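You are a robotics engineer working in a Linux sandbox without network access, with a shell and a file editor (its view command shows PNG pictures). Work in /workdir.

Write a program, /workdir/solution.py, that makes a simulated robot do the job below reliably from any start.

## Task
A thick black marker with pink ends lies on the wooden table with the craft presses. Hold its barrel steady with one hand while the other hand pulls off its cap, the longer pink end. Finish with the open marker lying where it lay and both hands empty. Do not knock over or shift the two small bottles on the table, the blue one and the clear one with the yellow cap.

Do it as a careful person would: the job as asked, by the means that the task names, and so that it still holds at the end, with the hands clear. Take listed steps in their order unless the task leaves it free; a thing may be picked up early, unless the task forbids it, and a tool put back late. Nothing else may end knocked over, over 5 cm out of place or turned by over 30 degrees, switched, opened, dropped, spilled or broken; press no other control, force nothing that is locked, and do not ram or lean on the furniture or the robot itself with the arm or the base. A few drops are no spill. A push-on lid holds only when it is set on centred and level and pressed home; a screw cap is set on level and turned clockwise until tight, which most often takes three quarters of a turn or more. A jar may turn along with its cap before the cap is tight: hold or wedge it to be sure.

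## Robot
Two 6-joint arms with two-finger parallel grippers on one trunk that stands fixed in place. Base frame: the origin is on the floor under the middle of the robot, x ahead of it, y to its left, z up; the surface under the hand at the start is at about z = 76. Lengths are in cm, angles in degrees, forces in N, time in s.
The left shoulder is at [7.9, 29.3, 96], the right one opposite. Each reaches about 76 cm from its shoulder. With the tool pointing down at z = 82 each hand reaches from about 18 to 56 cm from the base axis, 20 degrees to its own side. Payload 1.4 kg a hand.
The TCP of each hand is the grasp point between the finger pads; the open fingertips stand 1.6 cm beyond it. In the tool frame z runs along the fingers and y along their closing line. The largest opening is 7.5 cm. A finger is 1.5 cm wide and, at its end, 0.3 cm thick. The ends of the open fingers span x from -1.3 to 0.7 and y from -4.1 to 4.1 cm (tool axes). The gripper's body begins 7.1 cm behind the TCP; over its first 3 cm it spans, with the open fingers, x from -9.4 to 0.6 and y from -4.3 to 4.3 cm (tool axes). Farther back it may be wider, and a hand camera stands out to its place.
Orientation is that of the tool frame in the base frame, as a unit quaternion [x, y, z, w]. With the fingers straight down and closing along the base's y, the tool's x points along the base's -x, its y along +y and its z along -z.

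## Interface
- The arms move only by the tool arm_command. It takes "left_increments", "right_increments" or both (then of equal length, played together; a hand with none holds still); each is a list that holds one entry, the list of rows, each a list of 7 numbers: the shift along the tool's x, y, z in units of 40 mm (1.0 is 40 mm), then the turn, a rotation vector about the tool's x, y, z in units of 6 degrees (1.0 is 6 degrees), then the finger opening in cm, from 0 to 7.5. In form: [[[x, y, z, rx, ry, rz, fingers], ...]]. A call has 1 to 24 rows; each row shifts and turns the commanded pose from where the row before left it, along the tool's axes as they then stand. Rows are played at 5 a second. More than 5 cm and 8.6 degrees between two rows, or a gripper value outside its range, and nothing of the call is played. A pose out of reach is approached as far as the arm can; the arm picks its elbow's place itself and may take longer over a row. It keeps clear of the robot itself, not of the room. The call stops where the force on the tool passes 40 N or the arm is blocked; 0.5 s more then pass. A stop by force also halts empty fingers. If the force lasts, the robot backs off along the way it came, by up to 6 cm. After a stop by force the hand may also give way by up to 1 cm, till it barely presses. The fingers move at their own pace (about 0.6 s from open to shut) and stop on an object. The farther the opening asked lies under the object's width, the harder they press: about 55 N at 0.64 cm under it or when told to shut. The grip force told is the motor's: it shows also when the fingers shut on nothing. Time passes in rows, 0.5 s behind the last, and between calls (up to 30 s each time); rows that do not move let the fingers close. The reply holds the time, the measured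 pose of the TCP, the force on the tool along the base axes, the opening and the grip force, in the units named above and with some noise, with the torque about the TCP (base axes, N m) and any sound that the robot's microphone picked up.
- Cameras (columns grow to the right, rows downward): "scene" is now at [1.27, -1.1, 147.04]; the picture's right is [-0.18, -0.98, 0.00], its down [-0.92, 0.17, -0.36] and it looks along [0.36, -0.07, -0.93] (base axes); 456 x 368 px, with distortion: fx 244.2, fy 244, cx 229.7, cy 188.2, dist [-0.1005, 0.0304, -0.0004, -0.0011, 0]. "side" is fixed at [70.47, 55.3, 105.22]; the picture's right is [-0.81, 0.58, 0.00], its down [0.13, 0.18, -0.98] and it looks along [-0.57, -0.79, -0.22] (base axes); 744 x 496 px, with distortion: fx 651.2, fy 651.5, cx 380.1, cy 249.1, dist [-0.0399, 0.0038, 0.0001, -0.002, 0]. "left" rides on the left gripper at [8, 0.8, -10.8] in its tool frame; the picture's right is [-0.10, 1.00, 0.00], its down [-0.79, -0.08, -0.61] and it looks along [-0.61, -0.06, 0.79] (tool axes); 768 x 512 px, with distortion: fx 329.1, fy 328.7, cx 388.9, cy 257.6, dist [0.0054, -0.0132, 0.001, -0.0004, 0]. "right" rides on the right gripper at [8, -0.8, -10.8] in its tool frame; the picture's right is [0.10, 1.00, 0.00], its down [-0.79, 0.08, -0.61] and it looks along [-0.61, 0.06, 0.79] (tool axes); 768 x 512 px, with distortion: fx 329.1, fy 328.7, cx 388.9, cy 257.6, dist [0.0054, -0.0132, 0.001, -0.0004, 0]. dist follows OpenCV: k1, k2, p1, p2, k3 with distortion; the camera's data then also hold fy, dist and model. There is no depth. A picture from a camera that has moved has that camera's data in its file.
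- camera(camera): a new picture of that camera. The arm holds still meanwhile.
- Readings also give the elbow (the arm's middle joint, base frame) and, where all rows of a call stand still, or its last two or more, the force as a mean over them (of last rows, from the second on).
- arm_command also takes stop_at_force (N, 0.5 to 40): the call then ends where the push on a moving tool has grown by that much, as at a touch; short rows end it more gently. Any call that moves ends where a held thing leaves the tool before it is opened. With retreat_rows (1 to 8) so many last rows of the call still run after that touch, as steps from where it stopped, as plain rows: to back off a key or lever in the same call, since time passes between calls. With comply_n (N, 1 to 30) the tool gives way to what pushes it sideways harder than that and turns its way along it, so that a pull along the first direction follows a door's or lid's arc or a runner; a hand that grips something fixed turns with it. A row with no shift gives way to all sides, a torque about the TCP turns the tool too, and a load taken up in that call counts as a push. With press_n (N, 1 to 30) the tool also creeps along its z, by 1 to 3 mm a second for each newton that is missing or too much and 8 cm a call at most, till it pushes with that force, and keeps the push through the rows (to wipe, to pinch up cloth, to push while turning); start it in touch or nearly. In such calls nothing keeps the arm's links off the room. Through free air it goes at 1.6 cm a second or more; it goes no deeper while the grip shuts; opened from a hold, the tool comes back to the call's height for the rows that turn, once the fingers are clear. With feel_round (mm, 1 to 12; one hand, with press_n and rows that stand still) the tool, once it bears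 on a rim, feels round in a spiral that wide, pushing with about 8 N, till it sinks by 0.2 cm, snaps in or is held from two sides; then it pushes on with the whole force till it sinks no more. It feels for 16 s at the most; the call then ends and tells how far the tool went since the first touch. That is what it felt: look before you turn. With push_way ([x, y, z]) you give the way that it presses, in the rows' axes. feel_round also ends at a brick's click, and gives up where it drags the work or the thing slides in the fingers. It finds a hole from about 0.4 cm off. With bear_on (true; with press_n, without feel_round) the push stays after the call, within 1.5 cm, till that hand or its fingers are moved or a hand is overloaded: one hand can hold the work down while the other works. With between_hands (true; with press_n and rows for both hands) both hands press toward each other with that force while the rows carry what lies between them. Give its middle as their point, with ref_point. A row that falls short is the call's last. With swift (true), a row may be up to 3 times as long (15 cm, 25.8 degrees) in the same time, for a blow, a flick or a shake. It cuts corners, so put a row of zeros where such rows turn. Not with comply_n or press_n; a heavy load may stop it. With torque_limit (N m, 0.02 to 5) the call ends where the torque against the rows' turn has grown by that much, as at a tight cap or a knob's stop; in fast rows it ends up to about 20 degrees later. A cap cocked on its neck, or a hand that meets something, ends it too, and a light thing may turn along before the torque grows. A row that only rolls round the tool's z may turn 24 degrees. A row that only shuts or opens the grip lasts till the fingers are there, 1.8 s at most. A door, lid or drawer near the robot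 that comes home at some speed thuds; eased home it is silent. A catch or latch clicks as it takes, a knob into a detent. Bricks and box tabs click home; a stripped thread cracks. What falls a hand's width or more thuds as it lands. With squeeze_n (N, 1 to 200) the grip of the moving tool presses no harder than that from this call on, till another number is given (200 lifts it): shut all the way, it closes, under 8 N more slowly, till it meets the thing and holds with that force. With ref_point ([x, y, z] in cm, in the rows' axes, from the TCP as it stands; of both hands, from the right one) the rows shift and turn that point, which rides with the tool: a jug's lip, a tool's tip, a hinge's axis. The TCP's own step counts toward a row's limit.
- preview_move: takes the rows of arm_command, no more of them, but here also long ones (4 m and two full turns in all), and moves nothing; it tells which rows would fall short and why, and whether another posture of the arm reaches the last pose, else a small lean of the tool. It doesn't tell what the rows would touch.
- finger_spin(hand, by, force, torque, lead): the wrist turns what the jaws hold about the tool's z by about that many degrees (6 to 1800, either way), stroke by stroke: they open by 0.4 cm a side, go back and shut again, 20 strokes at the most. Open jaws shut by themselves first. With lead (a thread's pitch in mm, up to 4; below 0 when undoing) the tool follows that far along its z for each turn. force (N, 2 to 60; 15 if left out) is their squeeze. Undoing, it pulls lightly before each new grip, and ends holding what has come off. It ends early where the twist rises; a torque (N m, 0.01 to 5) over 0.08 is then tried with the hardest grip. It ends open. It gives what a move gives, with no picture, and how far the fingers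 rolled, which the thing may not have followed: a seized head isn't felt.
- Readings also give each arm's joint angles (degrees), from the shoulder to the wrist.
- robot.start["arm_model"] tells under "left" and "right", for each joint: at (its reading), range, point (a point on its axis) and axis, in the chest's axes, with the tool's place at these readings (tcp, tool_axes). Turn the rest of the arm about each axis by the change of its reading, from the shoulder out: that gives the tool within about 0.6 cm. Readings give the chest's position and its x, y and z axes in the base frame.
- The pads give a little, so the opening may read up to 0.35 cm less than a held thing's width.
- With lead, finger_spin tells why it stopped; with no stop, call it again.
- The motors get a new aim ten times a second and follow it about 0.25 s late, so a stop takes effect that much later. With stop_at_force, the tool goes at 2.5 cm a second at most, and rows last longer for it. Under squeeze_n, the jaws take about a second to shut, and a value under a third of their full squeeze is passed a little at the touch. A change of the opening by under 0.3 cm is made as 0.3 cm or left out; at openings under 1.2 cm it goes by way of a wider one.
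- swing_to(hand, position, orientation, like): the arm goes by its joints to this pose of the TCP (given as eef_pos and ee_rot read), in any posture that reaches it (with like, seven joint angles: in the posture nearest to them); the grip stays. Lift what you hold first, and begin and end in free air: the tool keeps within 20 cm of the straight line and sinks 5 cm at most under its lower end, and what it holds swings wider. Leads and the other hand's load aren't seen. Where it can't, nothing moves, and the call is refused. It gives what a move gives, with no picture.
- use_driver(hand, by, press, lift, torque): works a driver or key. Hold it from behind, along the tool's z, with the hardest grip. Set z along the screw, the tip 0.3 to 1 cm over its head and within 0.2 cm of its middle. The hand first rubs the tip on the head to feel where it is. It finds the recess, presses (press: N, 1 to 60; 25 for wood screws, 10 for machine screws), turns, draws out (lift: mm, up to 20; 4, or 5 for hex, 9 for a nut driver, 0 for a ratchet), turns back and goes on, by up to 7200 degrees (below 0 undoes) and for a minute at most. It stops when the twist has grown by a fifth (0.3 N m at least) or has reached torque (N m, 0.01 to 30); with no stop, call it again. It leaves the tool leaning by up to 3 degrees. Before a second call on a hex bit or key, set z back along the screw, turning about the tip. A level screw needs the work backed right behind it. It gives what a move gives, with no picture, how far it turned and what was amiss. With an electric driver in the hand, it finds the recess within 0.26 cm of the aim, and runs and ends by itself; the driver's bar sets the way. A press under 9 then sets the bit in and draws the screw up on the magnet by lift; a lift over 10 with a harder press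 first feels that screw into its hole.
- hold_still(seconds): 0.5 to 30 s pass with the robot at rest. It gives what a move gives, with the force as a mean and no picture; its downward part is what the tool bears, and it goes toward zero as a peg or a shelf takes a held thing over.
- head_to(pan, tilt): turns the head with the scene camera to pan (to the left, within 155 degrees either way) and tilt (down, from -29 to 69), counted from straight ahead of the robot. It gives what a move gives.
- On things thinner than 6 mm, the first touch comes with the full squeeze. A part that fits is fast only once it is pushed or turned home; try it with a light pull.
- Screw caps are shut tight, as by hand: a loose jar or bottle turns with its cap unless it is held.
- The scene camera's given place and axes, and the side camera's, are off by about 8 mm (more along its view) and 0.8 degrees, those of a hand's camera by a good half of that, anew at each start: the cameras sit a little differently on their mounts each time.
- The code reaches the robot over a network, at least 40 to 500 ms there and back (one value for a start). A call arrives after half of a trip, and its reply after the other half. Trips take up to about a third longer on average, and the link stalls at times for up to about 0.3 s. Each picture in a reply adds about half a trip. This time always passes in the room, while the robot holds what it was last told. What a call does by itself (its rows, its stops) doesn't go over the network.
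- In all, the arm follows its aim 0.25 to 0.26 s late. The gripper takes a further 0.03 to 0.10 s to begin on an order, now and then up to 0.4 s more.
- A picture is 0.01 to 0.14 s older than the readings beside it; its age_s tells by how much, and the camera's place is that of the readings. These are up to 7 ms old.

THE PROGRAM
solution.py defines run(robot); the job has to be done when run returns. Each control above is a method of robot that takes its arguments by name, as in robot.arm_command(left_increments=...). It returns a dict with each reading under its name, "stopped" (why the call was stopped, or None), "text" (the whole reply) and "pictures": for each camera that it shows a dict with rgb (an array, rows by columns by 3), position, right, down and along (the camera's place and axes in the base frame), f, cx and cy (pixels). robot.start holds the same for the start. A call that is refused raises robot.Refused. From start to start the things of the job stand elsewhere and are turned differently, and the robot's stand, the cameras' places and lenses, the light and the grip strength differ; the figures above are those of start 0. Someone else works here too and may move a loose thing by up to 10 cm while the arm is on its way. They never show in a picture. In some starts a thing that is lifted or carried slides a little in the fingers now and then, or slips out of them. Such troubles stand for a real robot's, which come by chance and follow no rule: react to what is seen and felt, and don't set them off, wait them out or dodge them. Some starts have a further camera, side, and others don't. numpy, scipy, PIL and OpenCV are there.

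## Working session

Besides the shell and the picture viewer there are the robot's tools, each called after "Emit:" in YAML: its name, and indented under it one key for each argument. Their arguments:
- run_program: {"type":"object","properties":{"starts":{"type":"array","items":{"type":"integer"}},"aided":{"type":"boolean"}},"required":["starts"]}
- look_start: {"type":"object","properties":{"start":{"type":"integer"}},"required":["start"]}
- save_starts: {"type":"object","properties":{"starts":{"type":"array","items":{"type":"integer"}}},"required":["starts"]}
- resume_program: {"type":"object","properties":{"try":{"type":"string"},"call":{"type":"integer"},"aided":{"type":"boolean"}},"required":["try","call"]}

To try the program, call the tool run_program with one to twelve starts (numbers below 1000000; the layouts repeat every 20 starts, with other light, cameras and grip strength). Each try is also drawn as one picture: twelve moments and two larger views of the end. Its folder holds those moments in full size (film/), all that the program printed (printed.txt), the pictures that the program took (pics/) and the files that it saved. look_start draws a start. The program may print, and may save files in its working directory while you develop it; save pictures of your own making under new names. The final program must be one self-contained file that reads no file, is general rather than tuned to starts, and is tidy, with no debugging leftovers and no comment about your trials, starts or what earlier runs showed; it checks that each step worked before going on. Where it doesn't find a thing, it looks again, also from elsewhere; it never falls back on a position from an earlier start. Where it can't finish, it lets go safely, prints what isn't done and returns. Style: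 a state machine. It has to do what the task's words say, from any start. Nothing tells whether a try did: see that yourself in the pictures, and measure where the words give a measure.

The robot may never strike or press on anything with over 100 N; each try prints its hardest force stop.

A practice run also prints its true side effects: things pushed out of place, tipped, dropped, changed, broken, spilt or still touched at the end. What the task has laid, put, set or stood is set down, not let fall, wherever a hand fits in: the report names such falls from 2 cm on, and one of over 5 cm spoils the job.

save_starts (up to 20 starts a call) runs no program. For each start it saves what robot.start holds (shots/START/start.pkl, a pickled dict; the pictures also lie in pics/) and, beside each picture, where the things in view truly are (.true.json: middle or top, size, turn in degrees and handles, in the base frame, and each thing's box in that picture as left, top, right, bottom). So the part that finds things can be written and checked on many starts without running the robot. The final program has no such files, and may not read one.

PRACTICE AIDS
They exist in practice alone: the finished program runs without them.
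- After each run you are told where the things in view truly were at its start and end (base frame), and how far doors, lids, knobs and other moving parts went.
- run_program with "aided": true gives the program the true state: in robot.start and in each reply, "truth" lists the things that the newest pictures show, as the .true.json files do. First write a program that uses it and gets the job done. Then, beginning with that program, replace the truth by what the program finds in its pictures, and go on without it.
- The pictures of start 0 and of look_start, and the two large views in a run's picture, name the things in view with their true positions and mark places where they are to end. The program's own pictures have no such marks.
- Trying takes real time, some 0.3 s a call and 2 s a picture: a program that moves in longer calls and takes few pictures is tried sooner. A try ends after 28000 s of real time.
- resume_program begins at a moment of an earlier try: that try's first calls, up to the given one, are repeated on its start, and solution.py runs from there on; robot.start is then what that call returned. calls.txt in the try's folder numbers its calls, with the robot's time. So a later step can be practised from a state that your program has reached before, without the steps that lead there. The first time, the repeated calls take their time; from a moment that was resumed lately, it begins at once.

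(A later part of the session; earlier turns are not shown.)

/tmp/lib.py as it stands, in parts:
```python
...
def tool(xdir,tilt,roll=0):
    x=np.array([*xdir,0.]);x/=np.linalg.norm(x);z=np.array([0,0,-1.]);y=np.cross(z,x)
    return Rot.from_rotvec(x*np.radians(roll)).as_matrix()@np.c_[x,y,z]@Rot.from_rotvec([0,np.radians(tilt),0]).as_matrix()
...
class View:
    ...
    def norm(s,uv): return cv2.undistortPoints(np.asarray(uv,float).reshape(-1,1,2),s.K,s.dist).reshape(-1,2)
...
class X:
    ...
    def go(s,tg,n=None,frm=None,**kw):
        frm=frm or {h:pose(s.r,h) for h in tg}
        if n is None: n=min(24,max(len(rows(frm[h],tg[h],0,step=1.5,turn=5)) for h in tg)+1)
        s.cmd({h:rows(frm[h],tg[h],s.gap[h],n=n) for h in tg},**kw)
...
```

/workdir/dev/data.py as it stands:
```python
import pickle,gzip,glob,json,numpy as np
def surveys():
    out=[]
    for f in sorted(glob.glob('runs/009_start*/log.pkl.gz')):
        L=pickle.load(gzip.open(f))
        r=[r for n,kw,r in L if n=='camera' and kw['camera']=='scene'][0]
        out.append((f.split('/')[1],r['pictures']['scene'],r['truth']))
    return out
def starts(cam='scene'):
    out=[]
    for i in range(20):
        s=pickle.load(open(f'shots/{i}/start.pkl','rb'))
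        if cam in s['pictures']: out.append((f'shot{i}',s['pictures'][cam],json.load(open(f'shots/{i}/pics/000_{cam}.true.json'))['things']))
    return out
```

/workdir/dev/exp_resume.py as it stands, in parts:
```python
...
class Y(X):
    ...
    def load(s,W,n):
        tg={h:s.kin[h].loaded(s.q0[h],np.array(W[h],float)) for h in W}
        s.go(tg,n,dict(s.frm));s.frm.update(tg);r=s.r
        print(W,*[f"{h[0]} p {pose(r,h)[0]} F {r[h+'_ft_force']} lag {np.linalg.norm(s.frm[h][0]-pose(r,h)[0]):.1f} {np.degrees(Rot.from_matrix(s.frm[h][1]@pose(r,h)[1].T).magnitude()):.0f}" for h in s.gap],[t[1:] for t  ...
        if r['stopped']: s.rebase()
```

View /tmp/g.png

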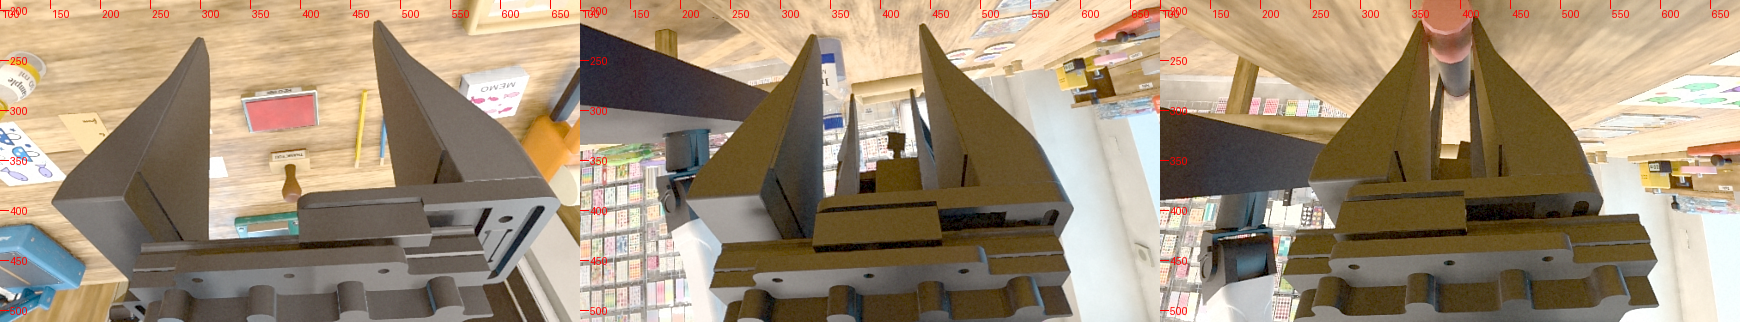

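Create /workdir/prog.py:
```python
"""Pull the cap off a marker that lies on the table, one hand on its barrel and one on its cap.

The hands grip the lying marker in a V, with their cameras outward. One holds the barrel down on
the table while the other tugs at the cap. Where the bottles leave no room for that, one hand takes
the marker to a free spot first and brings it back afterwards.

Lengths are in cm, angles in degrees and forces in N, all in the robot's base frame.
"""
from collections import namedtuple
from enum import Enum, auto
from itertools import permutations, product

import cv2
import numpy as np
from scipy import ndimage
from scipy.optimize import least_squares
from scipy.spatial.transform import Rotation

Pose = namedtuple('Pose', 'point axes')               # the TCP, and the tool's axes as columns
Marker = namedtuple('Marker', 'tail axis')            # the short pink end, and the way to the cap
Grasp = namedtuple('Grasp', 'hand along side tilt')   # side: +1 puts the camera on the cap's side
Bottle = namedtuple('Bottle', 'radius shoulder top')  # heights over the table

HANDS = ('left', 'right')
UP = np.array([0.0, 0.0, 1.0])
TABLE = 76.0

# The marker, measured from its tail.
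TAIL_END, CAP_START, LENGTH = 1.46, 9.31, 12.7
BARREL_RADIUS, CAP_RADIUS = 0.91, 0.98
AXIS_HEIGHT = 0.95

BOTTLES = {'yellow': Bottle(2.0, 6.8, 8.6), 'blue': Bottle(2.8, 11.0, 13.1)}
LID_RADIUS, LID_HEIGHT = 1.4, 1.6

# The hand as boxes in its tool frame: x from, x to, half width, z from, z to.
HAND_BOXES = ((-3.0, 0.7, 3.0, -1.0, 1.6), (-6.0, 0.7, 4.2, -3.7, -1.0),
              (-9.4, 0.7, 4.75, -7.1, -3.7), (-9.4, 0.6, 4.3, -10.1, -7.1),
              (-8.0, -0.5, 3.7, -18.0, -10.1), (-0.5, 8.0, 1.5, -15.0, -12.0),
              (7.4, 10.4, 2.25, -13.4, -10.4))
HAND_POINTS = np.array([point for x0, x1, half, z0, z1 in HAND_BOXES for point in product(
    np.linspace(x0, x1, 6), np.linspace(-half, half, 6), np.linspace(z0, z1, 5))])
JOINTS = [0, 1, 3, 4, 5, 6]                           # the readings that are real joints
STIFFNESS = np.array([80, 80, 80, 10, 10, 10])        # N m per radian

WIDE, READY, SHUT = 7.5, 4.2, 0.0                     # finger openings
HELD = (1.35, 2.4)                                    # openings read with the marker in the grip
TRAVEL = 19.0                                         # fingertip height that clears the bottles
V_TILT = 40.0
MARGIN = 1.1                                          # least room between a hand and a bottle
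PRESS, BASE_PULL, FRICTION = 16.0, 9.0, 10.0          # on the barrel; between tugs; borne by the table
# Rounds of ever harder tugs, each with how far the cap hand may spring out when the cap gives.
TUG_ROUNDS = ((range(15, 30, 2), 6.0), (range(27, 46, 3), 11.0))
CAP_SPOTS = tuple(product((-3, 3, -5, 5, 7, 9), (5.0, 7.0)))   # aside (from the robot) and onward
HOME_SHIFT, HOME_TURN = 1.5, 10.0                     # within these the marker lies where it lay
MAX_SETBACKS, MAX_CARRIES = 6, 6


class Setback(Exception):
    """A step did not work: let go, look again and go on from what is seen."""


# ---------------------------------------------------------------- geometry

def unit(vector):
    return np.asarray(vector, float) / np.linalg.norm(vector)


def heading(degrees):
    return np.array([np.cos(np.radians(degrees)), np.sin(np.radians(degrees)), 0.0])


def turn_between(a, b):
    """The turn about the vertical that takes direction a to b."""
    return np.degrees(np.arctan2(np.cross(a, b)[2], a[:2] @ b[:2]))


def spot(marker, along=LENGTH / 2):
    return marker.tail + along * marker.axis


def apart(a, b):
    """How far the middles of two marker places are apart, and by what angle."""
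    return np.linalg.norm((spot(a) - spot(b))[:2]), abs(turn_between(a.axis, b.axis))


def shifted(pose, shift):
    return Pose(pose.point + shift, pose.axes)


def between(a, b, count):
    """The poses that lead from a to b in so many even steps, without a itself."""
    turn = Rotation.from_matrix(a.axes.T @ b.axes).as_rotvec()
    return [Pose(a.point + share * (b.point - a.point),
                 a.axes @ Rotation.from_rotvec(share * turn).as_matrix())
            for share in np.arange(1, count + 1) / count]


def steps_needed(a, b, step, turn):
    angle = np.degrees(Rotation.from_matrix(a.axes.T @ b.axes).magnitude())
    return int(np.ceil(max(np.linalg.norm(b.point - a.point) / step, angle / turn, 1)))


def grasp_pose(grasp, marker, height=0.0, out=0.0):
    """The pose with the fingertips that high over the table and that far out on the camera's side."""
    up = unit(UP - marker.axis * marker.axis[2])
    outward = grasp.side * marker.axis
    cos, sin = np.cos(np.radians(grasp.tilt)), np.sin(np.radians(grasp.tilt))
    x, z = cos * outward - sin * up, -cos * up - sin * outward
    rise = height + 1.6 * cos + 0.65 * sin - AXIS_HEIGHT
    return Pose(spot(marker, grasp.along) + out * outward + rise * up, np.c_[x, np.cross(z, x), z])


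def v_grasps(marker):
    """The grasps on the barrel and on the cap; each hand takes the end on its own side."""
    holder, puller = HANDS[::-1] if marker.axis[1] > 0 else HANDS
    return Grasp(holder, 2.5, -1, V_TILT), Grasp(puller, 11.75, 1, V_TILT)


def room(points, bottles):
    """The least distance from these points to a bottle."""
    least = 100.0
    for name, place in bottles.items():
        bottle = BOTTLES[name]
        across = np.linalg.norm(points[:, :2] - place, axis=1)
        for radius, top in ((bottle.radius, bottle.shoulder), (LID_RADIUS, bottle.top)):
            over = np.maximum(points[:, 2] - TABLE - top, 0)
            least = min(least, np.hypot(np.maximum(across - radius, 0), over).min())
    return least


def hand_points(poses):
    return np.vstack([pose.point + HAND_POINTS @ pose.axes.T for pose in poses])


def swept_points(a, b):
    """Points on the marker's axis as it goes from place a to place b."""
    turn = np.radians(turn_between(a.axis, b.axis))
    return np.array([spot(a) + share * (spot(b) - spot(a))
                     + Rotation.from_rotvec(share * turn * UP).apply(along * a.axis)
                     for share in np.linspace(0, 1, 9)
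                     for along in np.linspace(-LENGTH / 2, LENGTH / 2, 9)])


# ---------------------------------------------------------------- pictures

CELL = 0.2
PLAN_X, PLAN_Y = np.arange(16, 56, CELL), np.arange(-56, 56, CELL)   # the table in front of the robot
PLAN_GRID = np.stack(np.meshgrid(PLAN_X, PLAN_Y, indexing='ij'), axis=-1)


class View:
    """A picture with its camera, and maps of its colours set against the table's wood."""

    def __init__(self, picture):
        self.rgb = picture['rgb'].astype(np.float32)
        self.position = np.array(picture['position'], float)
        self.axes = Rotation.from_matrix(
            np.array([picture['right'], picture['down'], picture['along']], float).T).as_matrix()
        self.focal = picture['f']
        self.lens = np.array([[self.focal, 0, picture['cx']],
                              [0, picture.get('fy', self.focal), picture['cy']], [0, 0, 1.0]])
        self.distortion = np.array(picture.get('dist', np.zeros(5)), float)
        wood = self.wood_colour()
        red, green, blue = np.moveaxis(self.rgb, -1, 0)
        off_wood = np.cross(wood, np.ones(3))         # square to both wood and grey
        self.pink = cv2.GaussianBlur(self.rgb @ np.float32(off_wood / -off_wood[1] / wood[1]),
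                                     (0, 0), 0.6)
        self.yellow = np.minimum(red / wood[0], green / wood[1]) - blue / wood[2]
        self.blue = (blue - np.maximum(red, green)) / wood[1]
        self.grey = np.clip(1 - (red - blue) / (wood[0] - wood[2]), 0, 1)

    def wood_colour(self):
        table = self.plan(self.rgb, 0.0).reshape(-1, 3)
        red, green, blue = table.T
        woody = table[(red > 1.05 * green) & (red < 1.7 * green) & (green > 1.15 * blue) & (green > 30)]
        if len(woody) < 100:
            raise Setback('a picture shows no table')
        return np.median(woody[woody[:, 1] > 0.6 * np.percentile(woody[:, 1], 90)], axis=0)

    def pixels(self, points):
        """Where points are in the picture; far outside it for those that are not before the lens."""
        local = (np.asarray(points, float) - self.position) @ self.axes
        flat = local[..., :2] / np.maximum(local[..., 2:], 1e-3)
        x, y, square = flat[..., 0], flat[..., 1], (flat ** 2).sum(-1)
        k1, k2, p1, p2, k3 = self.distortion
        radial = 1 + square * (k1 + square * (k2 + square * k3))
        bent = np.stack([x * radial + 2 * p1 * x * y + p2 * (square + 2 * x * x),
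                         y * radial + 2 * p2 * x * y + p1 * (square + 2 * y * y)], axis=-1)
        return np.where(square[..., None] < 3, bent * np.diag(self.lens)[:2] + self.lens[:2, 2], -1e3)

    def plan(self, image, height):
        """The image as seen from straight above, on the level plane that high over the table."""
        points = np.dstack([PLAN_GRID, np.full(PLAN_GRID.shape[:2], TABLE + height)])
        return cv2.remap(np.float32(image), np.float32(self.pixels(points)), None, cv2.INTER_LINEAR)

    def pink_outlines(self):
        """The outlines of the whole pink patches, undistorted and at a focal length of one."""
        count, labels, boxes, _ = cv2.connectedComponentsWithStats(np.uint8(self.pink > 0.13))
        outlines = []
        for label in range(1, count):
            x, y, width, height, area = boxes[label]
            if area < 25 or min(x, y, labels.shape[1] - x - width, labels.shape[0] - y - height) < 4:
                continue
            window = np.s_[y - 4:y + height + 4, x - 4:x + width + 4]
            patch, pink = labels[window] == label, self.pink[window]
            core = ndimage.binary_erosion(patch, iterations=2)
            level = np.median(pink[core]) if core.sum() > 4 else pink[patch].max()
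            fine = cv2.resize(pink * ndimage.binary_dilation(patch, iterations=2), None, fx=4, fy=4)
            contours = cv2.findContours(np.uint8(fine > level / 2), cv2.RETR_EXTERNAL,
                                        cv2.CHAIN_APPROX_NONE)[0]
            contour = max(contours, key=len)[:, 0]
            contour = contour[np.linspace(0, len(contour), 60, endpoint=False).astype(int)]
            pixels = (contour + 0.5) / 4 - 0.5 + [x - 4, y - 4]
            outlines.append(cv2.undistortPoints(pixels[:, None], self.lens, self.distortion)[:, 0])
        return outlines


def plan_values(plan, points):
    cells = (points[..., :2] - PLAN_GRID[0, 0]) / CELL
    return ndimage.map_coordinates(plan, np.moveaxis(cells, -1, 0), order=1)


def find_bottle(view, name):
    """Where that bottle stands: a lid of its colour, and under the blue one a body unlike wood."""
    bottle = BOTTLES[name]
    colour = np.clip(getattr(view, name), 0, None)
    lid = ndimage.gaussian_filter(view.plan(colour, bottle.top - LID_HEIGHT / 2), 0.8 / CELL)
    if name == 'blue':
        body = np.mean([view.plan(view.grey, height) for height in (1, 3, 5, 7)], axis=0)
        body = ndimage.gaussian_filter(body, 1.0 / CELL)
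        beside = round((bottle.radius + 2) / CELL)
        lid = lid * (body - (np.roll(body, beside, axis=1) + np.roll(body, -beside, axis=1)) / 2 > 0.3)
    best = np.unravel_index(lid.argmax(), lid.shape)
    return PLAN_GRID[best] if lid[best] > {'yellow': 0.35, 'blue': 0.2}[name] else None


def find_marker(view):
    """The marker and whether its cap is on: a short pink patch with a narrow grey bar leading off."""
    pink, grey = view.plan(view.pink, AXIS_HEIGHT), view.plan(view.grey, AXIS_HEIGHT)
    labels, count = ndimage.label(pink > 0.15)
    patches = [((labels == label).sum() * CELL ** 2,
                np.append(PLAN_GRID[labels == label].mean(axis=0), TABLE + AXIS_HEIGHT))
               for label in range(1, count + 1)]
    axes = np.array([heading(degrees) for degrees in range(360)])
    bars = np.linspace(2.0, 7.8, 15)[:, None, None] * axes
    sides = np.cross(UP, axes)
    best, marker = 0.3, None
    for area, middle in patches:
        if 1.2 < area < 5.5:
            inner, outer = (sum(plan_values(grey, middle + bars + sign * aside * sides).mean(axis=0)
                                for sign in (-1, 1)) / 2 for aside in (0.45, 1.7))
            contrast = ndimage.gaussian_filter1d(inner - outer, 3, mode='wrap')
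            if contrast.max() > best:
                best, axis = contrast.max(), axes[contrast.argmax()]
                marker = Marker(middle - TAIL_END / 2 * axis, axis)
    if marker is None:
        return None
    for area, middle in patches:
        if area > 4 and np.linalg.norm(middle - spot(marker, (CAP_START + LENGTH) / 2)) < 1.6:
            tail_middle = spot(marker, TAIL_END / 2)
            axis = unit(middle - tail_middle)
            return Marker(tail_middle - TAIL_END / 2 * axis, axis), True
    return marker, False


def outside_cylinder(points, marker, start, end, radius):
    """How far picture points lie outside a stretch of the marker, all in the camera's axes."""
    first = unit(np.cross(marker.axis, [0.9, 0.3, 0.2]))
    angles = np.linspace(0, 2 * np.pi, 32, endpoint=False)[:, None]
    ring = radius * (np.cos(angles) * first + np.sin(angles) * np.cross(marker.axis, first))
    rims = np.vstack([spot(marker, start) + ring, spot(marker, end) + ring])
    flat = rims[:, :2] / rims[:, 2:]
    hull = flat[cv2.convexHull(np.float32(flat), returnPoints=False)[:, 0]]
    edges = np.roll(hull, -1, axis=0) - hull
    normals = np.c_[edges[:, 1], -edges[:, 0]] / (np.linalg.norm(edges, axis=1)[:, None] + 1e-12)
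    return (points @ normals.T - (hull * normals).sum(axis=1)).max(axis=1)


def fit_marker(view, guess):
    """The capped marker near the guess, fitted in space to the outlines of both its pink ends."""
    side = unit(np.cross(UP, guess.axis))

    def varied(change):
        return Marker(guess.tail + change[:3], unit(guess.axis + change[3] * side + change[4] * UP))

    def seen(marker):
        return Marker((marker.tail - view.position) @ view.axes, marker.axis @ view.axes)

    def misfit(change, tail_outline, cap_outline):
        marker = seen(varied(change))
        camera_along = -marker.tail @ marker.axis
        errors = []
        for outline, stretch, behind_barrel in (
                (tail_outline, (0, TAIL_END, BARREL_RADIUS), camera_along > TAIL_END),
                (cap_outline, (CAP_START, LENGTH, CAP_RADIUS), camera_along < CAP_START)):
            error = outside_cylinder(outline, marker, *stretch)
            if behind_barrel:
                hidden = -outside_cylinder(outline, marker, TAIL_END, CAP_START, BARREL_RADIUS)
                error = np.maximum(error, hidden)
            errors.append(error)
        return np.concatenate(errors) * view.focal - 0.22          # blur widens a patch a little

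    ends = np.array([spot(seen(guess), along) for along in (TAIL_END / 2, (CAP_START + LENGTH) / 2)])
    ends = ends[:, :2] / ends[:, 2:]

    def unlikeness(pair):
        tail_off, cap_off = (outline.mean(axis=0) - end for outline, end in zip(pair, ends))
        return 2 * np.linalg.norm(tail_off - cap_off) + np.linalg.norm(tail_off)

    for pair in sorted(permutations(view.pink_outlines(), 2), key=unlikeness)[:3]:
        fit = least_squares(misfit, np.zeros(5), args=pair, loss='soft_l1', f_scale=0.5,
                            x_scale=[1, 1, 1, 0.1, 0.1], max_nfev=40)
        if fit.fun.std() < 0.7:
            return varied(fit.x)
    return None


def fingertip(view, near):
    """The pixel of the dark fingertip that points up the picture near this one."""
    u, v = np.round(near).astype(int)
    red = cv2.GaussianBlur(view.rgb[v - 40:v + 60, u - 45:u + 46, 0], (0, 0), 0.8)
    level = 0.6 * np.percentile(red, 8) + 0.4 * np.percentile(red[:60], 60)
    labels = cv2.connectedComponents(np.uint8(cv2.resize(red, None, fx=4, fy=4) < level))[1]
    bottom = labels[-1][labels[-1] > 0]
    if not len(bottom):
        return None
    finger = labels == np.bincount(bottom).argmax()
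    top = finger.any(axis=1).argmax()
    if top == 0 or top + 64 >= len(finger) or finger[top + 32].sum() > 68:
        return None
    return np.array([(np.flatnonzero(finger[top + 12]).mean() + 0.5) / 4 + u - 45.5, top / 4 + v - 40.5])


def mount_error(view, pose, gap):
    """How far a hand's camera sits from its given place, in tool axes, judged by the fingertips."""
    tips = pose.point + np.array([[0.6, sign * (gap / 2 + 0.19), 1.6] for sign in (-1, 1)]) @ pose.axes.T
    found = [fingertip(view, pixel) for pixel in view.pixels(tips)]
    if any(pixel is None for pixel in found):
        return None
    fit = least_squares(lambda error: (view.pixels(tips - pose.axes @ error) - found).ravel(), np.zeros(3))
    return fit.x if np.linalg.norm(fit.x) < 1.8 and np.abs(fit.fun).max() < 1.5 else None


# ---------------------------------------------------------------- arms

class Chain:
    """The joints of one arm."""

    def __init__(self, start, hand):
        model = start['arm_model'][hand]
        chest, axes = np.array(start['chest position']), np.array(start['chest axes'])
        self.rest = np.array(model['at'])[JOINTS]
        self.limits = np.array(model['range'])[JOINTS]
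        self.points = chest + np.array(model['point'])[JOINTS] @ axes
        self.axes = [unit(axis) for axis in np.array(model['axis'])[JOINTS] @ axes]
        self.tool = Pose(chest + np.array(model['tcp']) @ axes,
                         Rotation.from_matrix((np.array(model['tool_axes']) @ axes).T).as_matrix())

    def forward(self, angles):
        """The tool's pose at these joint angles, and the joints' points and axes."""
        turn, shift, points, axes = np.eye(3), np.zeros(3), [], []
        for point, axis, angle in zip(self.points, self.axes, np.radians(angles - self.rest)):
            points.append(turn @ point + shift)
            axes.append(turn @ axis)
            own = Rotation.from_rotvec(angle * axis).as_matrix()
            shift = shift + turn @ (point - own @ point)
            turn = turn @ own
        return Pose(turn @ self.tool.point + shift, turn @ self.tool.axes), np.array(points), np.array(axes)

    def aim_for(self, angles, force):
        """The pose to command so that the soft joints, held at these angles, exert this force."""
        pose, points, axes = self.forward(angles)
        torques = np.cross(axes, (pose.point - points) / 100) @ force
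        return self.forward(angles + np.degrees(torques / STIFFNESS))[0]

    def reaches(self, goal):
        def miss(angles):
            pose = self.forward(angles)[0]
            return np.r_[pose.point - goal.point, 20 * Rotation.from_matrix(pose.axes @ goal.axes.T).as_rotvec()]

        low, high = self.limits[:, 0] + 3, self.limits[:, 1] - 3
        fit = least_squares(miss, np.clip(self.rest, low + 1, high - 1), bounds=(low, high), max_nfev=30)
        return np.abs(fit.fun).max() < 0.2


class Arms:
    """Moves the hands, reads them and takes their pictures."""

    def __init__(self, robot):
        self.robot = robot
        self.reading = robot.start
        self.chains = {hand: Chain(robot.start, hand) for hand in HANDS}
        self.opening = {hand: WIDE for hand in HANDS}
        self.aims = {}                                # commanded poses of hands that exert a force
        self.mount_errors = {hand: [] for hand in HANDS}

    def pose(self, hand):
        return Pose(np.array(self.reading[hand + '_eef_pos'], float),
                    Rotation.from_quat(self.reading[hand + '_ee_rot']).as_matrix())

    def angles(self, hand):
        return np.array(self.reading[hand + '_joint angles'])[JOINTS]

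    def gap(self, hand):
        return self.reading[hand + '_finger_gap']

    def holds(self, hand):
        return self.opening[hand] == SHUT and HELD[0] < self.gap(hand) < HELD[1]

    def view(self, hand):
        """A new picture of the hand's camera, its place corrected by what the fingertips showed."""
        view = View(self.robot.camera(camera=hand)['pictures'][hand])
        pose, errors = self.pose(hand), self.mount_errors[hand]
        error = mount_error(view, pose, self.gap(hand))
        if error is not None:
            errors.append(error)
        if errors:
            view.position += pose.axes @ np.median(errors, axis=0)
        return view

    def play(self, paths, **options):
        """Leads the hands along equally long lists of poses. Gives the reason if that is stopped."""
        def row(a, b, opening):
            turn = Rotation.from_matrix(a.axes.T @ b.axes).as_rotvec(degrees=True)
            return np.r_[(b.point - a.point) @ a.axes / 4, turn / 6, opening].tolist()

        rows = {hand: [row(a, b, self.opening[hand]) for a, b in zip(path, path[1:])]
                for hand, path in paths.items()}
        for first in range(0, max(map(len, rows.values())), 24):
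            self.reading = self.robot.arm_command(
                **{hand + '_increments': [rows[hand][first:first + 24]] for hand in rows}, **options)
            if self.reading['stopped']:
                self.aims.clear()                     # a stop takes all commands back to the readings
                return self.reading['stopped']
        return None

    def move(self, *stations, step=2.5, turn=6.0):
        """Takes hands straight from station to station; a station gives a pose for each of them."""
        paths = {hand: [self.aims.pop(hand, self.pose(hand))] for hand in stations[0]}
        for station in stations:
            count = max(steps_needed(paths[hand][-1], station[hand], step, turn) for hand in paths)
            for hand, path in paths.items():
                path += between(path[-1], station[hand], count)
        stopped = self.play(paths)
        if stopped:
            raise Setback(f'a move was stopped: {stopped}')

    def exert(self, postures, *stages, step, turn):
        """Has the hands, held in these postures, exert the forces of each stage in turn."""
        stations = [{hand: self.chains[hand].aim_for(postures[hand], force) for hand, force in stage.items()}
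                    for stage in stages]
        self.move(*stations, step=step, turn=turn)
        self.aims.update(stations[-1])

    def set_fingers(self, hands, opening):
        self.opening.update({hand: opening for hand in hands})
        self.play({hand: [self.pose(hand)] * 4 for hand in hands})

    def touch_down(self, hand, expected):
        """Lowers the hand till it meets the table. A stop well above the expected height must repeat."""
        for attempt in range(5):
            start = self.pose(hand)
            goal = shifted(start, -UP * max(start.point[2] - expected + 1.2, 1.2))
            stopped = self.play({hand: [start] + between(start, goal, steps_needed(start, goal, 0.2, 1))},
                                stop_at_force=4)
            height = self.pose(hand).point[2]
            if stopped and (height < expected + 0.25 or attempt and start.point[2] - height < 0.15):
                if height > expected + 1.2:
                    raise Setback(f'the {hand} hand came down on something')
                return
        raise Setback(f'the {hand} hand did not find the table')

    def let_go(self, hands):
        """Opens a little first, so that a round thing comes to rest between the fingers."""
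        self.set_fingers(hands, 2.6)
        self.set_fingers(hands, READY)

    def park(self):
        """Lifts both hands clear of everything and takes them aside, out of the head camera's view."""
        height = TABLE + TRAVEL + 1.6
        lift = {hand: max(height - self.pose(hand).point[2], 0) for hand in HANDS}
        if max(lift.values()) > 1:
            self.move({hand: shifted(self.pose(hand), lift[hand] * UP) for hand in HANDS}, step=1.5)
        self.opening = {hand: WIDE for hand in HANDS}
        self.move({hand: Pose(np.array([32.0, side * 50.0, height]), np.diag([-1.0, 1.0, -1.0]))
                   for hand, side in zip(HANDS, (1, -1))}, step=3.0)


# ---------------------------------------------------------------- the job

class State(Enum):
    SURVEY = auto()
    DECIDE = auto()
    CARRY = auto()
    REACH = auto()
    GRIP = auto()
    PULL = auto()
    SET_DOWN = auto()
    RECOVER = auto()
    END = auto()


class Job:
    """Each state's method does its step, checks it and names the next state."""

    def __init__(self, robot):
        self.robot = robot
        self.arms = Arms(robot)
        self.marker, self.capped, self.bottles = None, True, {}    # as last surveyed
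        self.home = None                              # where the marker lay when first touched
        self.touched = False
        self.carry_plan = None                        # grasp and goal
        self.cap_shift = None                         # from the cap's seat to where it is laid
        self.sighted = {}                             # the marker in each hand's own readings
        self.gripped = {}                             # each hand's pose when it closed
        self.tug_round = self.setbacks = self.carries = 0
        self.trouble = None

    def run(self):
        steps = {State.SURVEY: self.survey, State.DECIDE: self.decide, State.CARRY: self.carry,
                 State.REACH: self.reach, State.GRIP: self.grip, State.PULL: self.pull,
                 State.SET_DOWN: self.set_down, State.RECOVER: self.recover}
        state = State.SURVEY
        while state is not State.END:
            try:
                state = steps[state]()
            except (Setback, self.robot.Refused) as setback:
                print(f'{state.name}: {setback}')
                self.trouble = setback
                self.setbacks += 1
                state = State.RECOVER if self.setbacks <= MAX_SETBACKS + 2 else State.END
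        self.report()

    def report(self):
        if self.trouble is None:
            print('Done: the cap is off and the open marker lies where it lay.')
        elif self.capped:
            print(f'Not done: the cap was not seen to be off ({self.trouble}).')
        else:
            print(f'Not done: the cap is off, but the marker was not seen back in its place ({self.trouble}).')

    # -- looking and planning

    def outlooks(self):
        """Views of the table: from the head, then from each hand held over it."""
        for pan, tilt in ((0, 62), (15, 56), (-15, 68)):
            self.arms.reading = self.robot.head_to(pan=pan, tilt=tilt)
            yield View(self.robot.camera(camera='scene')['pictures']['scene'])
        for hand, side in zip(HANDS, (1, -1)):
            parked = self.arms.pose(hand)
            self.arms.move({hand: shifted(parked, [-4, -38 * side, 2])})
            view = self.arms.view(hand)
            self.arms.move({hand: parked})
            yield view

    def survey(self):
        self.arms.park()
        sighting, bottles = None, {}
        for view in self.outlooks():
            sighting = sighting or find_marker(view)
            if sighting and not sighting[1] and not self.touched:
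                sighting = None
            for name in BOTTLES.keys() - bottles.keys():
                place = find_bottle(view, name)
                if place is not None:
                    bottles[name] = place
            if sighting and len(bottles) == len(BOTTLES):
                break
        if not sighting:
            raise Setback('the marker is not to be seen')
        self.marker, self.capped = sighting
        self.bottles = bottles
        if not self.touched:
            self.home = self.marker
        return State.DECIDE

    def decide(self):
        if self.capped and self.plan_uncapping(self.marker, MARGIN):
            return State.REACH
        if self.capped:
            self.carry_plan = self.plan_clearing()
            return State.CARRY
        shift, turn = apart(self.marker, self.home)
        if shift < HOME_SHIFT and turn < HOME_TURN:
            self.trouble = None
            return State.END
        grasp = self.carry_grasp(self.marker, self.home)
        if grasp is None:
            raise Setback('there is no room to bring the marker back')
        self.carry_plan = grasp, self.home
        return State.CARRY

    def plan_uncapping(self, marker, margin):
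        """Whether both hands can work on the marker there; if so, chooses the spot for the cap."""
        hold, pull = v_grasps(marker)
        spring = TUG_ROUNDS[self.tug_round][1]
        poses = [grasp_pose(hold, marker, out=out) for out in (0, spring / 3)]
        poses += [grasp_pose(pull._replace(tilt=V_TILT - 2.2 * out), marker, out=out)
                  for out in np.linspace(0, spring, 5)]
        if room(hand_points(poses), self.bottles) < margin:
            return False
        if not all(self.arms.chains[grasp.hand].reaches(grasp_pose(grasp, marker, height, out))
                   for grasp in (hold, pull) for height, out in ((0, 0), (13.5, 8))):
            return False
        way_home = swept_points(marker, self.home) if apart(marker, self.home)[0] > HOME_SHIFT else None
        away = np.cross(marker.axis, UP) * np.sign(marker.axis[1])
        for aside, onward in CAP_SPOTS:
            shift = onward * marker.axis + aside * away
            poses = [shifted(grasp_pose(pull, marker, out=onward), share * aside * away) for share in (0, 0.5, 1)]
            cap = spot(marker, (CAP_START + LENGTH) / 2) + shift
            if (room(hand_points(poses), self.bottles) >= min(margin, MARGIN)
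                    and (way_home is None or np.linalg.norm(way_home - cap, axis=1).min() > 4.5)):
                self.cap_shift = shift
                return True
        return False

    def plan_clearing(self):
        """The grasp and the goal that bring the marker to the nearest spot with room to spare."""
        axis = heading(90 if self.marker.axis[1] > 0 else -90)
        goals = [Marker(np.array([x, y, TABLE + AXIS_HEIGHT]) - LENGTH / 2 * axis, axis)
                 for x, y in product(np.arange(27, 43, 1.0), np.arange(-14, 14.5, 1.0))]
        for goal in sorted(goals, key=lambda goal: apart(goal, self.marker)[0]):
            if self.plan_uncapping(goal, MARGIN + 1.5):
                grasp = self.carry_grasp(self.marker, goal)
                if grasp:
                    return grasp, goal
        raise Setback('there is no free spot to work in')

    def carry_grasp(self, start, goal):
        """The upright grasp on the barrel that has the most room on the way from start to goal."""
        if room(swept_points(start, goal), self.bottles) < BARREL_RADIUS + 0.3:
            return None
        rated = []
        for along, side in product((5.0, 3.5, 6.5, 2.0, 8.0), (-1, 1)):
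            grasp = Grasp(None, along, side, 0.0)
            first, last = grasp_pose(grasp, start), grasp_pose(grasp, goal)
            spare = room(hand_points([first] + between(first, last, 6)), self.bottles)
            rated.append((min(spare, 3.5), grasp, first, last))
        for spare, grasp, first, last in sorted(rated, key=lambda entry: -entry[0]):
            for hand in HANDS:
                if spare > MARGIN / 2 and all(map(self.arms.chains[hand].reaches, (first, last))):
                    return grasp._replace(hand=hand)
        return None

    # -- acting

    def sight(self, hand, marker, tolerance):
        """Takes the marker as this hand now sees it, unless it is gone from where it was."""
        if marker is None:
            raise Setback(f'the {hand} hand does not see the marker')
        shift, turn = apart(marker, self.sighted[hand])
        if shift > tolerance or turn > 15 or abs(marker.axis[2]) > 0.2:
            raise Setback('the marker is no longer where it was')
        self.sighted[hand] = marker

    def close_on(self, grasp):
        self.touched = True
        self.arms.touch_down(grasp.hand, grasp_pose(grasp, self.sighted[grasp.hand]).point[2])
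        self.arms.set_fingers([grasp.hand], SHUT)
        self.gripped[grasp.hand] = self.arms.pose(grasp.hand)
        self.check_held(grasp.hand)

    def check_held(self, *hands):
        for hand in hands:
            if not self.arms.holds(hand):
                raise Setback(f'the {hand} hand does not hold the marker')

    def carry(self):
        self.carries += 1
        if self.carries > MAX_CARRIES:
            raise Setback('the marker does not stay where it is put')
        grasp, goal = self.carry_plan
        arms, hand = self.arms, grasp.hand
        self.sighted[hand] = self.marker
        for height, tolerance in ((TRAVEL, 4.5), (9.0, 2.0)):
            arms.move({hand: grasp_pose(grasp, self.sighted[hand], height, out=height / 6)})
            sighting = find_marker(arms.view(hand))
            self.sight(hand, sighting and sighting[0], tolerance)
            arms.opening[hand] = READY
        for height in (4.0, 2.2):
            arms.move({hand: grasp_pose(grasp, self.sighted[hand], height)}, step=1.0)
        self.close_on(grasp)

        start = self.gripped[hand]
        turn = Rotation.from_rotvec(turn_between(self.marker.axis, goal.axis) * UP, degrees=True)
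        end = Pose(start.point + spot(goal, grasp.along) - spot(self.marker, grasp.along),
                   turn.as_matrix() @ start.axes)
        arms.move({hand: shifted(start, UP)}, {hand: shifted(end, UP)}, step=0.7, turn=4.0)
        self.check_held(hand)
        arms.move({hand: shifted(end, 0.6 * UP)})
        arms.touch_down(hand, end.point[2] + 0.3)
        arms.let_go([hand])
        return State.SURVEY

    def reach(self):
        """Brings both hands down around the marker, each steering by its own camera."""
        grasps = v_grasps(self.marker)
        self.sighted = {grasp.hand: self.marker for grasp in grasps}

        def station(height, out=0.0):
            return {grasp.hand: grasp_pose(grasp, self.sighted[grasp.hand], height, out) for grasp in grasps}

        def look(tolerance):
            for hand, guess in self.sighted.items():
                self.sight(hand, fit_marker(self.arms.view(hand), guess), tolerance)

        self.arms.move(station(TRAVEL, 8), station(13.5, 8))
        look(4.5)
        self.arms.opening = {hand: READY for hand in HANDS}
        self.arms.move(station(13.5, 1), station(6.5, 1), step=1.5)
        look(2.0)
        self.arms.move(station(6.5, 0.5), station(3.0), step=0.7)
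        look(1.2)
        self.arms.move(station(1.2), step=0.6)
        self.arms.move(station(1.2))
        return State.GRIP

    def grip(self):
        for grasp in v_grasps(self.marker):
            self.close_on(grasp)
        return State.PULL

    def pull(self):
        """Holds the barrel down and tugs ever harder. A short tug is over before the freed hand flies far."""
        arms = self.arms
        holder, puller = (grasp.hand for grasp in v_grasps(self.marker))
        postures = {hand: arms.angles(hand) for hand in HANDS}
        axis = self.marker.axis

        def forces(pull):
            return {holder: -PRESS * UP - max(pull - FRICTION, 0) * axis, puller: pull * axis}

        def spread():
            return (arms.pose(puller).point - arms.pose(holder).point) @ axis

        seated = spread()
        arms.exert(postures, forces(0), forces(BASE_PULL), step=1.5, turn=3.0)
        tugs = iter(TUG_ROUNDS[self.tug_round][0])
        while spread() < seated + 2.0:
            self.check_held(holder, puller)
            peak = next(tugs, None)
            if peak is None:
                self.tug_round = min(self.tug_round + 1, len(TUG_ROUNDS) - 1)
                raise Setback('the cap has not come off')
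            arms.exert(postures, forces(peak), forces(BASE_PULL), step=4.9, turn=8.5)
        return State.SET_DOWN

    def set_down(self):
        """Draws the cap clear of the nib and lays it aside; slides the barrel back; lets both go."""
        arms = self.arms
        holder, puller = (grasp.hand for grasp in v_grasps(self.marker))
        onward = (self.cap_shift @ self.marker.axis) * self.marker.axis
        arms.move({puller: shifted(self.gripped[puller], onward + 0.3 * UP)}, step=0.8, turn=2.0)
        goals = {holder: self.gripped[holder], puller: shifted(self.gripped[puller], self.cap_shift)}
        for _ in range(2):                            # the second move makes up for the joints' friction
            arms.move({hand: shifted(goal, 0.4 * UP) for hand, goal in goals.items()}, step=0.8, turn=2.0)
        for hand, goal in goals.items():
            arms.touch_down(hand, goal.point[2] + 0.3)
        arms.let_go(HANDS)
        return State.SURVEY

    def recover(self):
        """Eases off, sets down whatever is held and lets go of it."""
        arms = self.arms
        if arms.aims:
            arms.move({hand: arms.pose(hand) for hand in arms.aims}, step=1.5, turn=3.0)
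        shut = [hand for hand in HANDS if arms.opening[hand] == SHUT]
        for hand in filter(arms.holds, shut):
            start = arms.pose(hand)
            arms.play({hand: [start] + between(start, shifted(start, -3 * UP), 15)}, stop_at_force=4)
        if shut:
            arms.let_go(shut)
        if self.setbacks < MAX_SETBACKS:
            return State.SURVEY
        arms.park()
        return State.END


def run(robot):
    Job(robot).run()
```

```text
New file created successfully at /workdir/prog.py
```

```bash
cd /workdir; cat > dev/u2.py <<'EOF'
import sys,time;sys.path[:0]=['dev','.']
from prog import *
from data import *
np.set_printoptions(precision=2,suppress=True,linewidth=200)
def show(name,p,T):
    t=time.time();V=View(p);m=find_marker(V);tt={x['name']:np.array(x['centre']) for x in T}
    s=f'{name:12s}'
    e=np.zeros(2)
    if m and 'art marker' in tt:
        e=(spot(m[0],6.0)-tt['art marker'])[:2];s+=f' M {e} yaw {turn_between(heading(90),m[0].axis):.1f} cap {m[1]}'
    else: s+=f' M {m} true {"art marker" in tt}'
    for n,k in(('yellow','sample bottle'),('blue','ink refill bottle')):
        b=find_bottle(V,n)
        s+=f' | {n} '+(f'{b-tt[k][:2]-e}' if b is not None and k in tt else f'{b} true {k in tt}')
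    print(s,'%.2fs'%(time.time()-t))
if __name__=='__main__':
    for a in surveys()+starts(): show(*a)
EOF
python3 dev/u2.py
```

```text
009_start1   M [0.3  0.13] yaw 0.2 cap True | yellow [-0.1   0.07] | blue [-0.3   0.17] 0.20s
009_start10  M [-0.82 -0.02] yaw -0.4 cap True | yellow [ 0.02 -0.18] | blue [-0.28  0.22] 0.18s
009_start2   M [-0.75 -0.15] yaw -0.1 cap True | yellow [-0.25 -0.05] | blue [-0.05  0.35] 0.14s
009_start4   M [0.33 1.76] yaw -1.0 cap True | yellow [0.47 0.24] | blue [-0.63  0.04] 0.14s
009_start5   M [ 0.63 -1.  ] yaw 0.4 cap True | yellow [0.17 0.6 ] | blue [ 0.47 -0.4 ] 0.18s
009_start6   M [-0.33  0.44] yaw -0.2 cap True | yellow [-0.07 -0.24] | blue [-0.37  0.26] 0.16s
009_start7   M [ 0.21 -0.89] yaw -0.7 cap True | yellow [0.19 0.49] | blue [-0.11 -0.21] 0.14s
009_start8   M [-0.13  0.66] yaw -0.2 cap True | yellow [0.13 0.34] | blue [-0.27 -0.16] 0.14s
shot0        M [0.37 0.6 ] yaw 0.1 cap True | yellow [0.23 0.8 ] | blue [ 0.13 -0.9 ] 0.14s
shot1        M [0.3  0.09] yaw 0.7 cap True | yellow [-0.1   0.11] | blue [-0.9   0.21] 0.13s
shot2        M [-0.7  -0.09] yaw 0.1 cap True | yellow None true True | blue None true True 0.13s
shot3        M [ 16.52 -50.72] yaw 7.0 cap False | yellow [-15.52  53.12] | blue [-15.62  50.52] 0.14s
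shot4        M [0.78 1.69] yaw -1.2 cap True | yellow [0.42 0.31] | blue [-0.68 -0.09] 0.14s
shot5        M [ 0.52 -0.81] yaw 0.2 cap True | yellow None true True | blue [11.58 32.81] 0.14s
shot6        M [-0.22  0.49] yaw -0.0 cap True | yellow [ 0.02 -0.69] | blue None true True 0.13s
shot7        M [ 0.14 -0.57] yaw 0.1 cap True | yellow [0.26 0.37] | blue [-0.24 -0.33] 0.14s
shot8        M [-0.2   0.72] yaw -0.4 cap True | yellow [0.2  0.08] | blue [-0.2  -0.42] 0.14s
shot9        M [ 2.08 -0.9 ] yaw -0.1 cap True | yellow [0.12 0.3 ] | blue None true True 0.19s
shot10       M [-0.66  0.02] yaw -1.0 cap False | yellow None true True | blue None true True 0.19s
shot11       M [-0.25  0.54] yaw -0.1 cap True | yellow [-0.15 -0.74] | blue [-0.05  1.26] 0.19s
shot12       M [0.17 0.33] yaw 0.3 cap True | yellow [0.03 0.27] | blue None true True 0.19s
shot13       M [-1.52 -0.55] yaw -1.1 cap True | yellow [0.32 0.15] | blue None true True 0.17s
shot14       M [1.29 1.43] yaw -0.3 cap True | yellow [0.31 0.37] | blue [-0.19 -0.43] 0.13s
shot15       M [-0.3   0.18] yaw 0.5 cap True | yellow [-0.1   0.22] | blue [ 0.4  -0.08] 0.13s
shot16       M [-0.23 -0.49] yaw -0.1 cap True | yellow [ 0.23 -0.11] | blue [-0.37  0.19] 0.14s
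shot17       M [0.37 2.12] yaw -1.0 cap True | yellow None true True | blue None true True 0.14s
shot18       M [ 0.06 -0.08] yaw -0.4 cap True | yellow [0.34 0.68] | blue None true True 0.15s
shot19       M [0.24 1.28] yaw 0.8 cap True | yellow [0.16 0.92] | blue [ 0.96 -0.78] 0.15s
```

```bash
cd /workdir; cat > dev/u3.py <<'EOF'
import sys,time;sys.path[:0]=['dev','.']
from prog import *
from data import *
np.set_printoptions(precision=2,suppress=True,linewidth=200)
def peaks(lid,n=2):
    lid=lid.copy();o=[]
    for i in range(n):
        b=np.unravel_index(lid.argmax(),lid.shape);o.append(f'{lid[b]:.2f}@{PLAN_GRID[b].round()}');lid[np.linalg.norm(PLAN_GRID-PLAN_GRID[b],axis=-1)<3]=0
    return ' '.join(o)
for name,p,T in surveys()+starts()[:12]:
    view=View(p);s=name
    for nm in BOTTLES:
        bottle=BOTTLES[nm];colour=np.clip(getattr(view,nm),0,None)
        lid = ndimage.gaussian_filter(view.plan(colour, bottle.top - LID_HEIGHT / 2), 0.8 / CELL)
        if nm=='blue':
            body = np.mean([view.plan(view.grey, height) for height in (1, 3, 5, 7)], axis=0)
            body = ndimage.gaussian_filter(body, 1.0 / CELL);beside = round((bottle.radius + 2) / CELL)
            c=body - (np.roll(body, beside, axis=1) + np.roll(body, -beside, axis=1)) / 2
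            s+=' | body '+peaks(c*(lid>.2));lid=lid*(c>.3)
        s+=f' | {nm} '+peaks(lid)
    pink, grey = view.plan(view.pink, AXIS_HEIGHT), view.plan(view.grey, AXIS_HEIGHT)
    labels, count = ndimage.label(pink > 0.15)
    axes = np.array([heading(d) for d in range(360)]);bars = np.linspace(2.0, 7.8, 15)[:, None, None] * axes;sides = np.cross(UP, axes)
    s+=' | M'
    for l in range(1,count+1):
        a=(labels==l).sum()*CELL**2;middle=np.append(PLAN_GRID[labels==l].mean(0),77)
        if a>1.2 and a<12:
            inner, outer = (sum(plan_values(grey, middle + bars + sign * aside * sides).mean(axis=0) for sign in (-1, 1)) / 2 for aside in (0.45, 1.7))
            s+=f' a{a:.1f}:{ndimage.gaussian_filter1d(inner - outer, 3, mode="wrap").max():.2f}'
    print(s)
for f in sorted(glob.glob('runs/009_start*/log.pkl.gz')):
    L=pickle.load(gzip.open(f));last=L[0][2];s=f[5:17]
    for n,kw,r in L:
        if n!='camera': last=r
        for h in HANDS:
            if h in r['pictures']:
                V=View(r['pictures'][h]);P=Pose(np.array(last[h+'_eef_pos']),Rotation.from_quat(last[h+'_ee_rot']).as_matrix())
                s+=f' {h[0]}{mount_error(V,P,last[h+"_finger_gap"])}'
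    print(s)
EOF
python3 dev/u3.py
```

```text
009_start1 | yellow 0.65@[39. 20.] 0.22@[56. 53.] | body 0.82@[ 38. -22.] 0.62@[ 35. -21.] | blue 0.38@[ 36. -21.] 0.20@[46.  8.] | M a8.0:0.69 a3.2:0.73 a5.0:0.20 a6.3:0.18 a6.5:0.18 a10.1:0.23 a6.9:0.40
009_start10 | yellow 0.60@[43. 20.] 0.21@[ 18. -16.] | body 0.75@[ 31. -26.] 0.24@[49.  8.] | blue 0.31@[ 30. -25.] 0.18@[50.  8.] | M a10.0:0.26 a2.9:0.66 a7.5:0.63 a6.2:0.20 a5.8:0.28
009_start2 | yellow 0.59@[38. 20.] 0.19@[46. 53.] | body 0.84@[ 37. -27.] 0.81@[ 34. -25.] | blue 0.38@[ 36. -26.] 0.27@[45.  8.] | M a3.4:0.77 a8.2:0.75 a8.8:0.27 a6.7:0.19 a6.8:0.22 a11.3:0.29 a9.0:0.39 a3.0:0.37
009_start4 | yellow 0.68@[40. 22.] 0.26@[ 30. -56.] | body 0.79@[ 34. -24.] 0.17@[47. -1.] | blue 0.32@[ 33. -23.] 0.19@[47.  9.] | M a3.2:0.73 a7.9:0.70 a5.9:0.17 a6.8:0.20 a11.5:0.22 a7.0:0.37
009_start5 | yellow 0.62@[45. 15.] 0.26@[ 19. -18.] | body 0.77@[ 45. -34.] 0.73@[ 42. -33.] | blue 0.43@[ 44. -33.] 0.24@[55.  0.] | M a8.9:0.77 a3.4:0.80 a2.4:0.19
009_start6 | yellow 0.61@[39. 20.] 0.18@[54. 52.] | body 0.82@[ 40. -16.] 0.60@[ 38. -15.] | blue 0.35@[ 39. -16.] 0.18@[45.  8.] | M a7.9:0.61 a2.6:0.64 a5.2:0.27 a6.4:0.17 a6.0:0.18 a11.8:0.25 a8.8:0.35
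009_start7 | yellow 0.57@[39. 20.] 0.17@[46. 53.] | body 0.72@[ 33. -34.] 0.68@[ 31. -32.] | blue 0.38@[ 32. -33.] 0.27@[46.  7.] | M a2.6:0.78 a8.0:0.75 a1.2:0.23 a6.6:0.20 a11.4:0.27 a7.3:0.45
009_start8 | yellow 0.65@[39. 21.] 0.17@[47. 54.] | body 0.78@[ 43. -34.] 0.29@[46.  8.] | blue 0.33@[ 43. -33.] 0.19@[46.  8.] | M a3.4:0.73 a8.6:0.69 a5.8:0.18 a6.4:0.26 a6.6:0.33 a8.1:0.39
shot0 | yellow 0.66@[40. 21.] 0.29@[46. 56.] | body 0.70@[ 33. -41.] 0.60@[ 31. -39.] | blue 0.36@[ 32. -40.] 0.16@[47.  9.] | M a9.2:0.70 a3.5:0.73 a7.6:0.37 a5.6:0.18 a7.5:0.18 a6.2:0.37
shot1 | yellow 0.66@[39. 20.] 0.23@[46. 53.] | body 0.66@[ 36. -21.] 0.13@[47. -3.] | blue 0.22@[ 36. -21.] 0.13@[50.  5.] | M a7.6:0.71 a3.4:0.75 a5.4:0.31 a6.9:0.19 a10.4:0.44 a6.9:0.46
shot2 | yellow 0.22@[39. 21.] 0.14@[ 37. -56.] | body 0.29@[46. -3.] 0.15@[ 49. -44.] | blue 0.20@[45.  8.] 0.17@[46. -3.] | M a8.2:0.74 a3.0:0.76 a6.8:0.18 a7.1:0.21 a8.9:0.37 a3.4:0.37
shot3 | yellow 0.51@[45. 22.] 0.25@[ 18. -16.] | body 0.63@[ 48. -42.] 0.14@[52. -2.] | blue 0.32@[ 47. -42.] 0.16@[56. 10.] | M a3.2:0.66 a8.4:0.62 a10.8:0.74 a3.2:0.69 a8.6:0.22
shot4 | yellow 0.70@[40. 22.] 0.33@[49. 56.] | body 0.80@[ 35. -24.] 0.60@[ 32. -22.] | blue 0.33@[ 33. -23.] 0.12@[50.  9.] | M a3.0:0.71 a8.4:0.68 a5.9:0.21 a8.8:0.36 a6.0:0.37
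shot5 | yellow 0.26@[ 18. -19.] 0.26@[ 19. -16.] | body 0.33@[55.  0.] 0.19@[52. -8.] | blue 0.22@[55.  0.] 0.05@[53. -9.] | M a8.2:0.73 a3.4:0.76 a2.9:0.19
shot6 | yellow 0.46@[39. 20.] 0.13@[ 32. -12.] | body 0.14@[46. -2.] -0.00@[ 16. -56.] | blue 0.14@[ 39. -16.] 0.11@[ 45. -17.] | M a8.0:0.61 a2.5:0.63 a7.0:0.16 a6.1:0.19 a8.4:0.36
shot7 | yellow 0.57@[39. 20.] 0.23@[46. 53.] | body 0.76@[ 33. -34.] 0.65@[ 30. -32.] | blue 0.34@[ 32. -33.] 0.23@[46.  7.] | M a7.9:0.75 a2.7:0.77 a6.2:0.19 a11.7:0.46 a7.3:0.48
shot8 | yellow 0.63@[39. 21.] 0.17@[32. 15.] | body 0.74@[ 44. -34.] 0.18@[46. -2.] | blue 0.31@[ 43. -34.] 0.14@[50.  6.] | M a3.0:0.70 a8.0:0.66 a6.6:0.28 a6.2:0.34 a4.6:0.30 a8.0:0.38
shot9 | yellow 0.75@[41. 19.] 0.30@[49. 52.] | body 0.02@[49. -4.] -0.00@[ 16. -56.] | blue 0.18@[48.  7.] 0.15@[52.  4.] | M a3.2:0.78 a8.5:0.74 a7.5:0.26 a3.5:0.13 a1.4:0.42
shot10 | yellow 0.22@[ 18. -16.] 0.22@[ 18. -11.] | body 0.00@[ 16. -56.] 0.00@[ 16. -56.] | blue 0.17@[ 29. -24.] 0.08@[53.  5.] | M a2.6:0.26 a2.8:0.63 a2.4:0.46 a6.5:0.20 a5.4:0.28
shot11 | yellow 0.66@[39. 20.] 0.18@[41. 21.] | body 0.72@[ 32. -36.] 0.00@[ 16. -56.] | blue 0.24@[ 31. -35.] 0.13@[45.  7.] | M a8.3:0.65 a2.9:0.67 a4.9:0.28 a5.5:0.20 a7.4:0.29
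009_start1/l l[ 0.98  0.46 -0.12] r[-0.67 -0.23  0.29] l[ 0.95  0.49 -0.14] r[-0.61 -0.2   0.3 ] lNone rNone
009_start10/ l[ 0.09  0.12 -0.14] r[ 0.21  0.2  -0.24] l[ 0.1   0.07 -0.13] r[ 0.21  0.15 -0.2 ] lNone rNone
009_start2/l l[-0.76  0.32  0.53] r[-0.45 -0.08  0.45] l[-0.75  0.31  0.5 ] r[-0.43 -0.09  0.44] l[-0.73  0.47  0.47] r[-0.47 -0.    0.37]
009_start4/l l[ 0.04 -0.39  0.49] r[ 0.84  0.36 -1.02] l[ 0.02 -0.44  0.51] r[ 0.86  0.39 -1.04] l[-0.09 -0.4   0.48] r[ 0.75  0.29 -1.03]
009_start5/l lNone r[0.52 0.02 0.09] l[ 0.14 -0.4  -0.13] r[ 0.56 -0.01  0.07] l[ 0.01 -0.29 -0.11] r[0.42 0.02 0.07]
009_start6/l l[-0.19  0.15 -0.25] r[-0.14  0.1   0.16] l[-0.18  0.19 -0.3 ] r[-0.13  0.13  0.19] lNone r[-0.12 -0.01  0.18]
009_start7/l l[-0.33 -0.24  0.48] r[0.48 0.17 0.24] l[-0.32 -0.21  0.51] r[0.44 0.19 0.27] l[-0.45 -0.06  0.59] r[0.38 0.34 0.23]
009_start8/l l[ 0.24 -0.11  0.09] r[ 0.2  -0.39 -0.05] l[ 0.25 -0.1   0.08] rNone lNone r[ 0.14 -0.31 -0.15]
```

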